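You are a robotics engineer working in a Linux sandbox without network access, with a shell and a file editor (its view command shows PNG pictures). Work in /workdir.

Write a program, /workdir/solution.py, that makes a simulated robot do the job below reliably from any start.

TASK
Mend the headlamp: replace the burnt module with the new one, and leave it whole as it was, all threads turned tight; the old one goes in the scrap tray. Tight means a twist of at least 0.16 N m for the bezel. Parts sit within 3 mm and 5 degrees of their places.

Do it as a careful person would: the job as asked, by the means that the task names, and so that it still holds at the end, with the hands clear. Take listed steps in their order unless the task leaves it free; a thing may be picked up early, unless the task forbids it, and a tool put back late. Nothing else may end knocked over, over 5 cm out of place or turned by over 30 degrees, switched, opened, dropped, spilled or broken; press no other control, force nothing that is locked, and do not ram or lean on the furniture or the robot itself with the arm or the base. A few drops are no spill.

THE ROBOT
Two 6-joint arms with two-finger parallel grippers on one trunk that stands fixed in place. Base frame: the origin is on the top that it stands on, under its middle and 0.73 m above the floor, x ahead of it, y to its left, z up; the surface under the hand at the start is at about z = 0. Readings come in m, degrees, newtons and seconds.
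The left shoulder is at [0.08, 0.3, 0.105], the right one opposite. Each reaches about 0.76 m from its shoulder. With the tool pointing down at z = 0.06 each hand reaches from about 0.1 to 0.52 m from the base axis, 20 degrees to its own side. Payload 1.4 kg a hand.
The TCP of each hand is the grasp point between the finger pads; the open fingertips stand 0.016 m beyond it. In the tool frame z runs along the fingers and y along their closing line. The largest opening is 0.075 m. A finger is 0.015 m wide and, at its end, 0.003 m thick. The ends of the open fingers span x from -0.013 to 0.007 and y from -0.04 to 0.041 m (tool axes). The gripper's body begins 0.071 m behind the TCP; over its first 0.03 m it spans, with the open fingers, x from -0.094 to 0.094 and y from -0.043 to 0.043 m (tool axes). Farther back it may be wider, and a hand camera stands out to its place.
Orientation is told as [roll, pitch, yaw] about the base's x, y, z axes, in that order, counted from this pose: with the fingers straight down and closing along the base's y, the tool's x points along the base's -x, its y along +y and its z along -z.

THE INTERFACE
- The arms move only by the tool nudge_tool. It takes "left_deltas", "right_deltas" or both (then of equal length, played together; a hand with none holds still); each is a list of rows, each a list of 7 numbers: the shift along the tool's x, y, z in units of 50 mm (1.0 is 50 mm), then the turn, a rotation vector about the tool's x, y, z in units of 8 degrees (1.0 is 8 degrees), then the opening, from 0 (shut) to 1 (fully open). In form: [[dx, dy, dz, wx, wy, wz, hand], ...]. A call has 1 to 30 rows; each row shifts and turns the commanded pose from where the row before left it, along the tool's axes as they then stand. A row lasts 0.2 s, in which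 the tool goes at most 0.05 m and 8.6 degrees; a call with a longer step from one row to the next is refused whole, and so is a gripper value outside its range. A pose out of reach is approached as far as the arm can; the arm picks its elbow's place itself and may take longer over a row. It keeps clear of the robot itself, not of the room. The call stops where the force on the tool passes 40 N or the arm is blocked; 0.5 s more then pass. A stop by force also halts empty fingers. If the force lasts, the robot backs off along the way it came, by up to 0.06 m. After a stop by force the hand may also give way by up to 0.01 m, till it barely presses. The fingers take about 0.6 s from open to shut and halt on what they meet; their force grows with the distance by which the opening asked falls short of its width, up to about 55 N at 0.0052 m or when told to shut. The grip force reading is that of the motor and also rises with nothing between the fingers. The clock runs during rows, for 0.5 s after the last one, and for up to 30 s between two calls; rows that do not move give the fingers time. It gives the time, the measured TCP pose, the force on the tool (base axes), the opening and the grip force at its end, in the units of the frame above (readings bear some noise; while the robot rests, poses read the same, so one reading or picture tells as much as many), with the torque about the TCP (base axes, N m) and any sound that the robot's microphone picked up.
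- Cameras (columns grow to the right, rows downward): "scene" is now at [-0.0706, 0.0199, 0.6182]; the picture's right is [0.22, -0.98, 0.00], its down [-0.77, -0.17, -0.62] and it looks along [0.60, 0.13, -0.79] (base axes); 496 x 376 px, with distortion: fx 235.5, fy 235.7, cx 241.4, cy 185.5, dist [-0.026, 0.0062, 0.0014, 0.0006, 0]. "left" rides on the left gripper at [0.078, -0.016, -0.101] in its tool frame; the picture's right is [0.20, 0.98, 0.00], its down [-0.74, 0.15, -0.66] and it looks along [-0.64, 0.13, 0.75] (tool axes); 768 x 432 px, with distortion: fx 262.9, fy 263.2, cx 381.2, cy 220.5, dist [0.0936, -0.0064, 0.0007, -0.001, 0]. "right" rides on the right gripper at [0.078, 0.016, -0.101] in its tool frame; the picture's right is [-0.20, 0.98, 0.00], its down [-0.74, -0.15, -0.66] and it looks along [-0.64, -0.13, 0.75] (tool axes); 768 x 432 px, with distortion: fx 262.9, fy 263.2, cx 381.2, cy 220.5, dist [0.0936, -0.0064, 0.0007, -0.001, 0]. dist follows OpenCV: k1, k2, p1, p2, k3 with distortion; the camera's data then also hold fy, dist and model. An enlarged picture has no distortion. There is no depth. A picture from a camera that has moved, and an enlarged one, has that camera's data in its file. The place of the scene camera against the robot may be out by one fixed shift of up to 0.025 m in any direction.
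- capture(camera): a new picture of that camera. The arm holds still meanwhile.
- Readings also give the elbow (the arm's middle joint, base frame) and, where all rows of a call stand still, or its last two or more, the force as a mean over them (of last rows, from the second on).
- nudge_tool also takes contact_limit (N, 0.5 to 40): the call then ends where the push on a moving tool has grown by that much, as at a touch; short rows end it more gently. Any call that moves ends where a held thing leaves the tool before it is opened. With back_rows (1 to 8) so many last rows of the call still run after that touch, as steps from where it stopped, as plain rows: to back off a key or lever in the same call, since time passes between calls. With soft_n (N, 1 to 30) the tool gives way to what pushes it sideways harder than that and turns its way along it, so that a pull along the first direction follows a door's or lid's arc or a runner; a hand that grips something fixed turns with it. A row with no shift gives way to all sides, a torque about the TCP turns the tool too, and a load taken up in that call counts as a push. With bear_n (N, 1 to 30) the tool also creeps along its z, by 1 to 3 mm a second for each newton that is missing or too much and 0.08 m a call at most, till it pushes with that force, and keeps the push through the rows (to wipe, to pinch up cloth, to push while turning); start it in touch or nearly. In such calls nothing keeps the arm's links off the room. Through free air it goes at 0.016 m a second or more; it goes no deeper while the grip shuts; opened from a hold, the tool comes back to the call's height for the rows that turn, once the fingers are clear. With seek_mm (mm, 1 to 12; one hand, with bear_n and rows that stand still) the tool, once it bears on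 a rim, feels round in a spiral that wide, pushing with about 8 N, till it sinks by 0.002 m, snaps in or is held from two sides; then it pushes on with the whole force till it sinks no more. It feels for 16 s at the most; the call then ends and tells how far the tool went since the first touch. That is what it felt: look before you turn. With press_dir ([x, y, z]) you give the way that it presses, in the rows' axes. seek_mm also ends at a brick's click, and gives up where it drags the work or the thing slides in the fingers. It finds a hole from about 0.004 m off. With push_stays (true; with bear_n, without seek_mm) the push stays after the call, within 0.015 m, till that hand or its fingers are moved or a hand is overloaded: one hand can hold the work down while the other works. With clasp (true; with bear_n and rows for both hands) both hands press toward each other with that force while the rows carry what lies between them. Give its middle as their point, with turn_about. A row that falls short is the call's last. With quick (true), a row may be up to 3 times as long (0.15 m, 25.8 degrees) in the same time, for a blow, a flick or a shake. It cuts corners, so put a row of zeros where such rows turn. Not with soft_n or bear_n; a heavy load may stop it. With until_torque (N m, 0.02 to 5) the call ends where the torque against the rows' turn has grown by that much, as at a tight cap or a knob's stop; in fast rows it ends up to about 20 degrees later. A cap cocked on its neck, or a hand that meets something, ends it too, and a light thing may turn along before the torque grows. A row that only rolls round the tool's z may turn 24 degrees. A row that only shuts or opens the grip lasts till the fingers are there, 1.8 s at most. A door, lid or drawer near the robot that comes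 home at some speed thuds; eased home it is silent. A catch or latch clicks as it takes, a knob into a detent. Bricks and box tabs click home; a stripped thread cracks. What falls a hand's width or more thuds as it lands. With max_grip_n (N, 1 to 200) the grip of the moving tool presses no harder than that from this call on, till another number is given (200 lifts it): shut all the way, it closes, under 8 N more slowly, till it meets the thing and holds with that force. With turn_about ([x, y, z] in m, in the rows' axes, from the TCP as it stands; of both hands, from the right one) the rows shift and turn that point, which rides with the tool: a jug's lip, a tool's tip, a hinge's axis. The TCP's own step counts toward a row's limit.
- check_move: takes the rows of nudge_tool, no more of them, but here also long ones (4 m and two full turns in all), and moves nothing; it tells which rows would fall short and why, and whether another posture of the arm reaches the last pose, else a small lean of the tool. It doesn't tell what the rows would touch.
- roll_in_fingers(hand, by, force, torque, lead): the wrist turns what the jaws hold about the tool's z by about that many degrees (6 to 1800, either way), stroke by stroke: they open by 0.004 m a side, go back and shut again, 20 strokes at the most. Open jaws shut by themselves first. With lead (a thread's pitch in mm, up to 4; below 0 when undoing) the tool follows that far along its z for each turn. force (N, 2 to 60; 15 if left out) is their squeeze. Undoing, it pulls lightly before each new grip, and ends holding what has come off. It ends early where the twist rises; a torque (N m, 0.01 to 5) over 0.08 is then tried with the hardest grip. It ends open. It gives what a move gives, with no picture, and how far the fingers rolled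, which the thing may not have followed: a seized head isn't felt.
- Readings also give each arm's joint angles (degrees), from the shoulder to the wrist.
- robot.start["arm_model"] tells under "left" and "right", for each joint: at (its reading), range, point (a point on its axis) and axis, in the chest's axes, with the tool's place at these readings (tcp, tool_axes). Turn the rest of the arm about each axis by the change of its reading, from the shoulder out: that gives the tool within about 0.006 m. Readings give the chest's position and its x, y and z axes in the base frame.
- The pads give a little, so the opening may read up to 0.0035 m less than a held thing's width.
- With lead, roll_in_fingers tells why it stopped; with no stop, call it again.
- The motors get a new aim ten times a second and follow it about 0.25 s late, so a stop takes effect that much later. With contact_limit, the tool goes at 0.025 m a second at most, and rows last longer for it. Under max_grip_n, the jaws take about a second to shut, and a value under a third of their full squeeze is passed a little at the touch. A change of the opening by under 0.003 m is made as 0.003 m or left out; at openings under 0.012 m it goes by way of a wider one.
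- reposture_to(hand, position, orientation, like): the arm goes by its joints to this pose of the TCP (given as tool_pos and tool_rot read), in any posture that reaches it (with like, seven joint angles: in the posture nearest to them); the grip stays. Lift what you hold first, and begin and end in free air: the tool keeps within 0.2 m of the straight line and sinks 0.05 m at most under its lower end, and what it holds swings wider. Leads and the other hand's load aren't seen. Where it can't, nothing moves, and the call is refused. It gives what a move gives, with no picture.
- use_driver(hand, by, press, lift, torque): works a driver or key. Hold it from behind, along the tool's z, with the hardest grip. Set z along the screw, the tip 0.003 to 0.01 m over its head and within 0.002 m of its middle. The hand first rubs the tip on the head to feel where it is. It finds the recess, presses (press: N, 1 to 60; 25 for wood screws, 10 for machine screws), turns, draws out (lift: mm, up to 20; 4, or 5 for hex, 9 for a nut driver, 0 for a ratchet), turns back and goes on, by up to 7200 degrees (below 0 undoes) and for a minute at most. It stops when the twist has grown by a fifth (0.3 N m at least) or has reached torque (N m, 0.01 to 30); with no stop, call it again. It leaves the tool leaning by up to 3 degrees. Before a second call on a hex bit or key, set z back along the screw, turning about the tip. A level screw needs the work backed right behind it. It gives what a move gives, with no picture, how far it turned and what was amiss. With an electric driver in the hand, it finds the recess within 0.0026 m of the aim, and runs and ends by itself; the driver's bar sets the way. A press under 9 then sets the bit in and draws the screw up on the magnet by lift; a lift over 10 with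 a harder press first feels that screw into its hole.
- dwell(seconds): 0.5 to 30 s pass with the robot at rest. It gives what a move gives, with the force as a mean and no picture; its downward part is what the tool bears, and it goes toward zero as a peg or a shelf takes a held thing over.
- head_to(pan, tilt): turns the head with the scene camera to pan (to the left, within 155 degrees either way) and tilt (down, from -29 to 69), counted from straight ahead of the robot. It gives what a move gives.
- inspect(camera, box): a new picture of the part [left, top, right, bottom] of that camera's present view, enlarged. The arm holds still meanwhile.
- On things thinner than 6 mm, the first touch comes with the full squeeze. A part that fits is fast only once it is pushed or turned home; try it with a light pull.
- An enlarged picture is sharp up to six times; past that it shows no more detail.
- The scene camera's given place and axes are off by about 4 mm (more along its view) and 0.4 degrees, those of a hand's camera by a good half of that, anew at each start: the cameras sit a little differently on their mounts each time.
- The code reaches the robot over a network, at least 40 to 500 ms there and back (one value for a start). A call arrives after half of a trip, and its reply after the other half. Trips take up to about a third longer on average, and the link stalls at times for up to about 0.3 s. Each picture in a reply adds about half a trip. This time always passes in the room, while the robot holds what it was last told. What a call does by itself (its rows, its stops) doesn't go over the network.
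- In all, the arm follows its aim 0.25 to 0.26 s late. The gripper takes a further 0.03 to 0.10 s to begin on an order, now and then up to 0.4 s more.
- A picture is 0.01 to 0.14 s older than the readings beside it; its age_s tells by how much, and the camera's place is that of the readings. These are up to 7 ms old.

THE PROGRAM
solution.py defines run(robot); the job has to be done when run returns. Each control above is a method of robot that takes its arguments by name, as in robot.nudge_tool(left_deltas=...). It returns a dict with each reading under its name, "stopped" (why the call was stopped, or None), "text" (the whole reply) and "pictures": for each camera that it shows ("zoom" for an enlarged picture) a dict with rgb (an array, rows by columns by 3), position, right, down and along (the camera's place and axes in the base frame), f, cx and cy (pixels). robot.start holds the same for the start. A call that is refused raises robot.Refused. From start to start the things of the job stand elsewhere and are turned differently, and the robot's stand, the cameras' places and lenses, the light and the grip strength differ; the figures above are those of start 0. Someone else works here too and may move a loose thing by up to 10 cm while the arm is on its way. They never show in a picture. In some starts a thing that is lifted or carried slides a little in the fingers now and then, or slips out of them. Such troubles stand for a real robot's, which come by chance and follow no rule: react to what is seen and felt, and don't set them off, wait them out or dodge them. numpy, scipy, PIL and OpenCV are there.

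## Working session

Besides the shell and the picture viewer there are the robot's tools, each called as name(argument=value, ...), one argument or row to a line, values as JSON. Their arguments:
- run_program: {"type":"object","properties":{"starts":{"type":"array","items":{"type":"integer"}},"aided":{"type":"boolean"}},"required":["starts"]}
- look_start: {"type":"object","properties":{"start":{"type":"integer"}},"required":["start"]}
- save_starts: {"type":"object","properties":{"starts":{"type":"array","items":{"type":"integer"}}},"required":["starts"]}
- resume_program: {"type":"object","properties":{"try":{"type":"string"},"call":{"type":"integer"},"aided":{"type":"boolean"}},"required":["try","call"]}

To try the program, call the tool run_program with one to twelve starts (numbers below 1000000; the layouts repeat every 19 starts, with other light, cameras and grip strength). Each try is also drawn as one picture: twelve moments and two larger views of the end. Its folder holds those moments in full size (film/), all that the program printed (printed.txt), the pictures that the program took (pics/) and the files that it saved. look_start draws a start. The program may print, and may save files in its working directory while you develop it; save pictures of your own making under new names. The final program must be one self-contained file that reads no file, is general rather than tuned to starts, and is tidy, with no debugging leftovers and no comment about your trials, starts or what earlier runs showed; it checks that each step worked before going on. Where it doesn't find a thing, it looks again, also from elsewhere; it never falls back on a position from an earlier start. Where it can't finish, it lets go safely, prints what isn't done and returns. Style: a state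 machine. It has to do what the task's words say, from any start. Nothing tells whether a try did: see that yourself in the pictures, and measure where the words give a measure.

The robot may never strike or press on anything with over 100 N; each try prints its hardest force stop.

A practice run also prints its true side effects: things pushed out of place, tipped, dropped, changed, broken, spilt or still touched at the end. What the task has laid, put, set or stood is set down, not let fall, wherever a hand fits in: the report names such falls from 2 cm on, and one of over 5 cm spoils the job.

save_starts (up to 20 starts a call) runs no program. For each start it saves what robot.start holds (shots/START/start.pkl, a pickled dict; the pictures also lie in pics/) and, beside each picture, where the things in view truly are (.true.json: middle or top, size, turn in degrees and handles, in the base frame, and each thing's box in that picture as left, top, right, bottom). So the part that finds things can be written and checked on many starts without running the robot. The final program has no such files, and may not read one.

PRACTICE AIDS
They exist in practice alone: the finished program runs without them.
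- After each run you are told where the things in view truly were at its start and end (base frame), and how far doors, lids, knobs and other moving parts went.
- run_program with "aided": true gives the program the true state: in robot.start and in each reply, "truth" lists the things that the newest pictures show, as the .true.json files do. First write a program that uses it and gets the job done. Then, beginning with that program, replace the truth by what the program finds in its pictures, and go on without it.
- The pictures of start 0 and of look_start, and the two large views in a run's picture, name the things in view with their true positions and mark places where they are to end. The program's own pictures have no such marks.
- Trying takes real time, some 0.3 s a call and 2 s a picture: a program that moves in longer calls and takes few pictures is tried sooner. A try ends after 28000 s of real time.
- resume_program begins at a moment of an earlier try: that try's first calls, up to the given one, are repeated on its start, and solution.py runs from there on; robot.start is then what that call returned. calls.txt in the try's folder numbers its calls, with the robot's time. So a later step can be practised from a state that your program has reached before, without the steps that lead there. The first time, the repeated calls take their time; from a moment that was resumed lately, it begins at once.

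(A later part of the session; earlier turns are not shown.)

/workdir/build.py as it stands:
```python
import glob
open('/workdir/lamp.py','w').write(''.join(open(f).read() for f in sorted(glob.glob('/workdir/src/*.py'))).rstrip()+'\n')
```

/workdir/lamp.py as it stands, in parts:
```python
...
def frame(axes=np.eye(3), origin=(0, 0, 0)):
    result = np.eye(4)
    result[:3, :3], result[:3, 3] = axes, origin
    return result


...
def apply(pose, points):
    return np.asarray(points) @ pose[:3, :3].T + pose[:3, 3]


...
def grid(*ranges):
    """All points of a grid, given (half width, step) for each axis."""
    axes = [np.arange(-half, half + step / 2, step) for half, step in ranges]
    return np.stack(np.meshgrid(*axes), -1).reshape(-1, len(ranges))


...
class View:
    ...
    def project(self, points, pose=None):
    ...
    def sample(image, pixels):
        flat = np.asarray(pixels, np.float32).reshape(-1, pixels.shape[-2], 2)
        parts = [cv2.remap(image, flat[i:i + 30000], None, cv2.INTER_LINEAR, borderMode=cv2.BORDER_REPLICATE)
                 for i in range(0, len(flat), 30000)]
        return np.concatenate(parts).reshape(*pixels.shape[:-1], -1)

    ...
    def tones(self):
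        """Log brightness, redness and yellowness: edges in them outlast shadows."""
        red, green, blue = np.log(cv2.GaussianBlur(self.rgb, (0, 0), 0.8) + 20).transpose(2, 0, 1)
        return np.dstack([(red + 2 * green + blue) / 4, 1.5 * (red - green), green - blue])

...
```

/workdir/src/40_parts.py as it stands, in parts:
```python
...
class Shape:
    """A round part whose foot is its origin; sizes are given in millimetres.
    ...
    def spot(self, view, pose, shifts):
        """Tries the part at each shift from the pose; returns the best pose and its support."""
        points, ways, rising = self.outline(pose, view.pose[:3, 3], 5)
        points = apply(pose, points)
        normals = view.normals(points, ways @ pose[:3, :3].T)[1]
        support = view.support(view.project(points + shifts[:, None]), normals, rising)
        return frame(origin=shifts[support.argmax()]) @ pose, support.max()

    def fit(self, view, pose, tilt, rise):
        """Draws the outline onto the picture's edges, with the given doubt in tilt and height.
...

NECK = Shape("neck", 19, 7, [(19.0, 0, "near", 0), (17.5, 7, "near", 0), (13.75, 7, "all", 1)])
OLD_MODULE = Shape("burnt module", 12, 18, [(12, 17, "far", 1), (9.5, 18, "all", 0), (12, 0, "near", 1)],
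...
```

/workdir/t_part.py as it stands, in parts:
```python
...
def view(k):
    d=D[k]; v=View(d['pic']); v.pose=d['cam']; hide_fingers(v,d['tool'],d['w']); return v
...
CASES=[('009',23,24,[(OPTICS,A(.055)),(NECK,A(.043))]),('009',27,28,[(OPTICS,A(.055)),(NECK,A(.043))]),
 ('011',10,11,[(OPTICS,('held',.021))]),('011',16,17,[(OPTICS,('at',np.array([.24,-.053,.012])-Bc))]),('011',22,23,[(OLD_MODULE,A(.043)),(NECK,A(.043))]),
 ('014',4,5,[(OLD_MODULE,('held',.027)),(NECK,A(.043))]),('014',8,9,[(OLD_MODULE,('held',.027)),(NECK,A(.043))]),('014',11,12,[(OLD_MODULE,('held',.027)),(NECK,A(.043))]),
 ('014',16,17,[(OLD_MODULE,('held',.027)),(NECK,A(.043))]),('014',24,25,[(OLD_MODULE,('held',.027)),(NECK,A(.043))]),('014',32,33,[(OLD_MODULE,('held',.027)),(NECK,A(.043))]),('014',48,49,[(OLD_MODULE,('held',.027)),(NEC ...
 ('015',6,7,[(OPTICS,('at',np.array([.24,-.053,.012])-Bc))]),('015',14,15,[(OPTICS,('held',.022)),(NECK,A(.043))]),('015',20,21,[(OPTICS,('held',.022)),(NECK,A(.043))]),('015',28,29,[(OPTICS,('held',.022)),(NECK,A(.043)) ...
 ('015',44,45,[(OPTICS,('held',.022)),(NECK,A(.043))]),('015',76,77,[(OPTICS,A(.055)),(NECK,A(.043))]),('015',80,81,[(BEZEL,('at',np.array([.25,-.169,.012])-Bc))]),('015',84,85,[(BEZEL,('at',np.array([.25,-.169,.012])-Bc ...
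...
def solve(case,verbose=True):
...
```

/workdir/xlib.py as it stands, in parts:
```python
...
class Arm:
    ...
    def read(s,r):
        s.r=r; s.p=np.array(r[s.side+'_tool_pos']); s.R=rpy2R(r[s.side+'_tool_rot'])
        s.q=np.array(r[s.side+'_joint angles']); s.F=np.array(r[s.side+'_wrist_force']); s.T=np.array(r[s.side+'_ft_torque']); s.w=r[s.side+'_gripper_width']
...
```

```bash
cd /workdir; python3 - <<'E'
import pickle,numpy as np
for run in ('017','018'):
    L=pickle.load(open(f'runs/{run}_start6/log.pkl','rb'))
    print(run,[(l['right_joint angles'][6],round(l['qc'][5]-l['right_joint angles'][6],1) if 'qc' in l else None,l['right_ft_torque'][2],l['right_gripper_force']) for l in L if 'right_ft_torque' in l])
E
cat runs/018_start6/printed.txt | tail -5; ls runs/018_start6 runs/018_start6/pics | head -20; du -sh runs; df -h /workdir | tail -1
```

```text
017 [(-67.6, np.float64(0.9), 0.09, 20.8), (-53.9, np.float64(1.3), 0.05, 20.9), (-40.0, np.float64(1.3), 0.07, 20.8), (-26.3, np.float64(1.2), 0.08, 20.9), (-12.7, np.float64(1.0), 0.08, 21.2), (0.5, np.float64(1.2), 0.06, 20.9), (14.0, np.float64(1.1), 0.1, 21.0), (27.3, np.float64(1.3), 0.08, 20.7), (41.1, np.float64(1.1), 0.08, 21.1), (55.0, np.float64(1.0), 0.1, 20.6), (69.1, np.float64(1.1), 0.04, 20.9), (83.5, np.float64(1.3), 0.07, 20.4), (83.6, None, 0.04, 0.1), (-81.6, np.float64(-0.4), -0.05, 0.1), (-81.9, np.float64(0.2), -0.03, 0.1), (-81.9, None, -0.02, 16.0), (-67.7, np.float64(0.8), 0.04, 15.8), (-53.5, np.float64(0.8), 0.02, 16.5), (-39.6, np.float64(0.7), -0.02, 15.9), (-26.3, np.float64(1.0), 0.07, 15.6), (-12.5, np.float64(0.7), 0.02, 16.1), (0.6, np.float64(1.0), 0.11, 16.0), (14.0, np.float64(0.9), 0.05, 16.4), (27.6, np.float64(0.8), 0.08, 16.5), (41.2, np.float64(0.8), 0.06, 16.6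), (54.9, np.float64(1.0), 0.02, 15.9), (69.5, np.float64(0.5), 0.04, 16.5), (83.8, np.float64(0.8), 0.08, 16.2), (84.0, None, 0.0, 0.1), (-81.9, np.float64(-0.3), -0.02, 0.0), (-81.8, np.float64(-0.1), 0.01, 0.1), (-81.8, None, -0.01, 16.2), (-67.5, np.float64(0.3), 0.08, 16.1), (-53.9, np.float64(0.9), 0.07, 16.3), (-39.7, np.float64(0.6), 0.09, 16.2), (-26.2, np.float64(0.7), 0.06, 16.3), (-12.8, np.float64(0.7), 0.09, 16.3), (0.3, np.float64(1.0), 0.09, 16.1), (13.6, np.float64(1.1), 0.06, 16.5), (27.0, np.float64(1.1), 0.07, 15.7), (40.9, np.float64(0.9), 0.09, 16.2), (54.7, np.float64(0.9), 0.06, 16.5), (68.8, np.float64(1.0), 0.11, 16.1), (82.8, np.float64(1.5), 0.15, 16.8), (83.8, None, 0.04, 0.2), (-81.8, np.float64(-0.6), -0.01, 0.0), (-82.1, np.float64(-0.1), -0.02, 0.0), (-82.1, None, 0.01, 16.1)]
018 [(-82.1, None, -0.02, 16.5), (-78.2, np.float64(1.3), 0.2, 15.9), (-73.7, np.float64(1.6), 0.23, 16.2), (-69.4, np.float64(2.2), 0.28, 16.3), (-64.6, np.float64(2.1), 0.3, 16.1), (-60.6, np.float64(2.8), 0.5, 16.0), (-56.1, np.float64(3.0), 0.43, 18.2), (-50.9, np.float64(2.5), 0.39, 19.1), (-45.7, np.float64(1.9), 0.23, 17.8), (-41.5, np.float64(2.3), 0.41, 16.8), (-37.7, np.float64(3.0), 0.46, 16.6), (-33.3, np.float64(3.2), 0.44, 18.4), (-26.9, np.float64(1.3), 0.24, 15.9), (-26.9, None, 0.28, 31.4), (-24.2, np.float64(3.1), 0.46, 31.4), (-20.3, np.float64(3.7), 0.56, 29.4), (-13.6, np.float64(1.4), 0.17, 27.9), (-8.0, np.float64(0.3), 0.02, 29.3), (-3.8, np.float64(0.6), 0.04, 28.9), (1.5, np.float64(-0.3), -0.02, 41.6), (5.1, np.float64(0.6), 0.03, 41.4), (9.7, np.float64(0.4), 0.05, 41.7), (14.4, np.float64(0.2), 0.07, 41.7), (18.5, np.float64(0.6), 0.02, 41.8), (23.0, np.float64(0.6), 0.05, 41.8), (27.6, np.float64(0.5), 0.05, 41.6), (27.6, None, 0.04, 41.8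), (32.1, np.float64(0.5), 0.02, 41.7), (37.0, np.float64(0.1), 0.08, 41.9), (41.4, np.float64(0.3), 0.05, 41.2), (46.1, np.float64(0.2), 0.03, 41.9), (50.9, np.float64(-0.0), 0.02, 41.6), (55.2, np.float64(0.3), 0.0, 41.3), (60.3, np.float64(-0.1), 0.01, 41.1), (65.0, np.float64(-0.1), 0.04, 41.4), (69.7, np.float64(-0.0), -0.01, 41.4), (74.5, np.float64(0.0), 0.0, 41.5), (79.2, np.float64(0.2), 0.04, 42.0), (84.4, np.float64(-0.1), 0.05, 40.9)]
runs/018_start6:
calls.txt
dbg.txt
film
film.png
log.pkl
pics
printed.txt
solution.py

runs/018_start6/pics:
455_zoom.json
455_zoom.png
457_zoom.json
457_zoom.png
459_zoom.json
459_zoom.png
461_zoom.json
461_zoom.png
464_zoom.json
607M	runs
/dev/vda        252G  2.4G   79G   3% /
```

```bash
cd /workdir; python3 - <<'E'
s=open('src/40_parts.py').read()
i=s.index('NECK = Shape')
s=s[:i]+'''NECK = Shape("neck", 19, 7, [(19.0, 0, "near", 0), (17.7, 7, "near", 0), (13.55, 7, "all", 1)])
OLD_MODULE = Shape("burnt module", 12.1, 18, [(12.1, 16.2, "far", 1), (9.6, 17.4, "all", 0), (12.1, 0, "near", 1)],
                   [(12.15, 2, 15, 1)])
NEW_MODULE = Shape("new module", 12.1, 18, [(12.1, 16.2, "far", 0), (9.6, 17.4, "all", -1), (12.1, 0, "near", 0)],
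                   [(12.15, 2, 15, 0)])
OPTICS = Shape("reflector and lens", 17.7, 32, [(17.7, 32, "all", -1), (17.75, 23, "near", 0), (17.65, 0, "near", 0)],
               [(17.7, 2, 22, 0)])
BEZEL = Shape("bezel", 23.6, 48.6, [(23.55, 0, "near", 1), (14.5, 48.6, "all", 0), (22.3, 48.3, "far", 1)],
              [(23.65, 3, 40, 1)])


'''
open('src/40_parts.py','w').write(s)
E
python3 build.py; cat > t_face.py <<'E'
from t_part import *
def prof(v,pose,pts):
    g=np.median(v.tones[v.board],0); o=[]
    for r,h in pts:
        a=np.linspace(0,2*np.pi,12,endpoint=False); P=apply(pose,np.c_[r*np.cos(a),r*np.sin(a),h+0*a]/1000); t=v.sample(v.tones,v.project(P))-g
        o.append((r,np.median(t,0).astype(float).round(2).tolist()))
    return o
PT={OPTICS:[(0,32),(8,32),(14,32)],BEZEL:[(0,48),(9,48),(18,48)],OLD_MODULE:[(0,19),(6,17.4),(11,17)],NEW_MODULE:[(0,19),(6,17.4),(11,17)]}
for case in CASES[:-4]:
    z,res=solve(case,False); sh,pose,_=res[0]; print(case[:2],sh.name,prof(view(case[:2]),pose,PT[sh]))
for k in (('008',2),('008',6),('009',23),('011',19),('011',22),('014',11),('015',76),('015',93)):
    v=view(k); p,s=NEW_MODULE.spot(v,frame(origin=np.array([.435,-.12,.012])-Bc),grid((.01,.001),(.01,.001),(0,1))); p,s2=NEW_MODULE.fit(v,p,.01,.001)
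    print(k,(p[:3,3]+Bc)*1000,round(s,2),round(s2,2),prof(v,p,PT[NEW_MODULE]))
E
python3 t_face.py
```

```text
('009', 23) reflector and lens [(0, [0.37, 0.01, -0.09]), (8, [0.33, 0.01, -0.09]), (14, [0.29, 0.02, -0.09])]
('009', 27) reflector and lens [(0, [0.26, 0.02, -0.08]), (8, [0.23, 0.03, -0.08]), (14, [0.23, 0.06, -0.07])]
('011', 10) reflector and lens [(0, [0.42, 0.01, -0.09]), (8, [0.38, 0.01, -0.09]), (14, [0.34, 0.02, -0.09])]
('011', 16) reflector and lens [(0, [0.39, 0.01, -0.09]), (8, [0.37, 0.02, -0.09]), (14, [0.32, 0.03, -0.09])]
('011', 22) burnt module [(0, [-1.09, 0.23, -0.01]), (6, [-0.75, 0.3, 0.08]), (11, [-0.61, 0.25, 0.02])]
('014', 4) burnt module [(0, [-0.5, 0.15, -0.05]), (6, [-0.93, 0.27, 0.05]), (11, [-0.89, 0.19, -0.04])]
('014', 8) burnt module [(0, [-0.48, 0.15, -0.05]), (6, [-0.93, 0.27, 0.06]), (11, [-0.78, 0.16, -0.06])]
('014', 11) burnt module [(0, [-0.45, 0.15, -0.04]), (6, [-0.94, 0.27, 0.06]), (11, [-0.81, 0.15, -0.05])]
('014', 16) burnt module [(0, [-0.48, 0.14, -0.04]), (6, [-0.93, 0.27, 0.05]), (11, [-0.78, 0.17, -0.05])]
('014', 24) burnt module [(0, [-0.49, 0.13, -0.03]), (6, [-0.94, 0.28, 0.06]), (11, [-0.79, 0.16, -0.05])]
('014', 32) burnt module [(0, [-0.95, 0.19, -0.04]), (6, [-0.96, 0.28, 0.05]), (11, [-0.62, 0.16, -0.06])]
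('014', 48) burnt module [(0, [-0.64, 0.14, -0.05]), (6, [-0.78, 0.24, 0.03]), (11, [-0.77, 0.16, -0.04])]
('015', 6) reflector and lens [(0, [0.48, 0.01, -0.09]), (8, [0.45, 0.02, -0.09]), (14, [0.41, 0.02, -0.09])]
('015', 14) reflector and lens [(0, [0.35, 0.01, -0.09]), (8, [0.31, 0.02, -0.09]), (14, [0.29, 0.01, -0.09])]
('015', 20) reflector and lens [(0, [0.35, 0.01, -0.09]), (8, [0.31, 0.02, -0.09]), (14, [0.28, 0.02, -0.09])]
('015', 28) reflector and lens [(0, [0.34, 0.01, -0.09]), (8, [0.31, 0.02, -0.09]), (14, [0.28, 0.02, -0.09])]
('015', 44) reflector and lens [(0, [0.35, 0.01, -0.09]), (8, [0.31, 0.02, -0.09]), (14, [0.28, 0.02, -0.09])]
('015', 76) reflector and lens [(0, [0.37, 0.01, -0.09]), (8, [0.36, 0.01, -0.09]), (14, [0.29, 0.02, -0.09])]
('015', 80) bezel [(0, [-1.69, 0.01, -0.04]), (9, [-1.7, 0.03, -0.06]), (18, [-0.74, 0.09, -0.11])]
('015', 84) bezel [(0, [-1.78, -0.02, -0.03]), (9, [-1.79, 0.02, -0.1]), (18, [-0.86, 0.08, -0.12])]
('015', 89) bezel [(0, [-1.26, 0.26, 0.07]), (9, [-1.23, 0.24, 0.06]), (18, [-1.01, 0.08, -0.11])]
('015', 93) bezel [(0, [-1.39, 0.14, -0.06]), (9, [-1.4, 0.16, -0.03]), (18, [-1.17, 0.06, -0.13])]
('008', 10) bezel [(0, [0.27, 0.02, -0.09]), (9, [0.26, 0.01, -0.09]), (18, [-0.99, 0.08, -0.14])]
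('008', 2) [ 435.08 -119.49   11.81] 0.87 0.78 [(0, [0.35, 0.2, 0.54]), (6, [0.55, 0.11, -0.05]), (11, [0.03, 0.4, 0.12])]
('008', 6) [ 435.38 -120.22   11.75] 0.88 0.81 [(0, [0.34, 0.19, 0.61]), (6, [0.56, 0.1, -0.05]), (11, [0.02, 0.4, 0.14])]
('009', 23) [ 435.8  -120.51   11.73] 0.87 0.81 [(0, [0.35, 0.19, 0.53]), (6, [0.55, 0.11, -0.04]), (11, [0.06, 0.36, 0.12])]
('011', 19) [ 435.8  -121.17   11.72] 0.88 0.84 [(0, [0.34, 0.2, 0.65]), (6, [0.57, 0.1, -0.05]), (11, [0.03, 0.41, 0.15])]
('011', 22) [ 435.95 -120.61   11.6 ] 0.88 0.91 [(0, [0.36, 0.19, 0.63]), (6, [0.58, 0.1, -0.06]), (11, [0.05, 0.4, 0.15])]
('014', 11) [ 435.51 -120.29   11.69] 0.88 0.81 [(0, [0.34, 0.19, 0.63]), (6, [0.56, 0.1, -0.05]), (11, [0.04, 0.41, 0.14])]
('015', 76) [ 435.27 -119.59   11.74] 0.87 0.8 [(0, [0.32, 0.2, 0.62]), (6, [0.56, 0.11, -0.05]), (11, [0.03, 0.41, 0.13])]
('015', 93) [ 435.37 -119.77   11.79] 0.88 0.9 [(0, [0.29, 0.19, 0.78]), (6, [0.55, 0.1, -0.06]), (11, [-0.1, 0.55, 0.24])]
```

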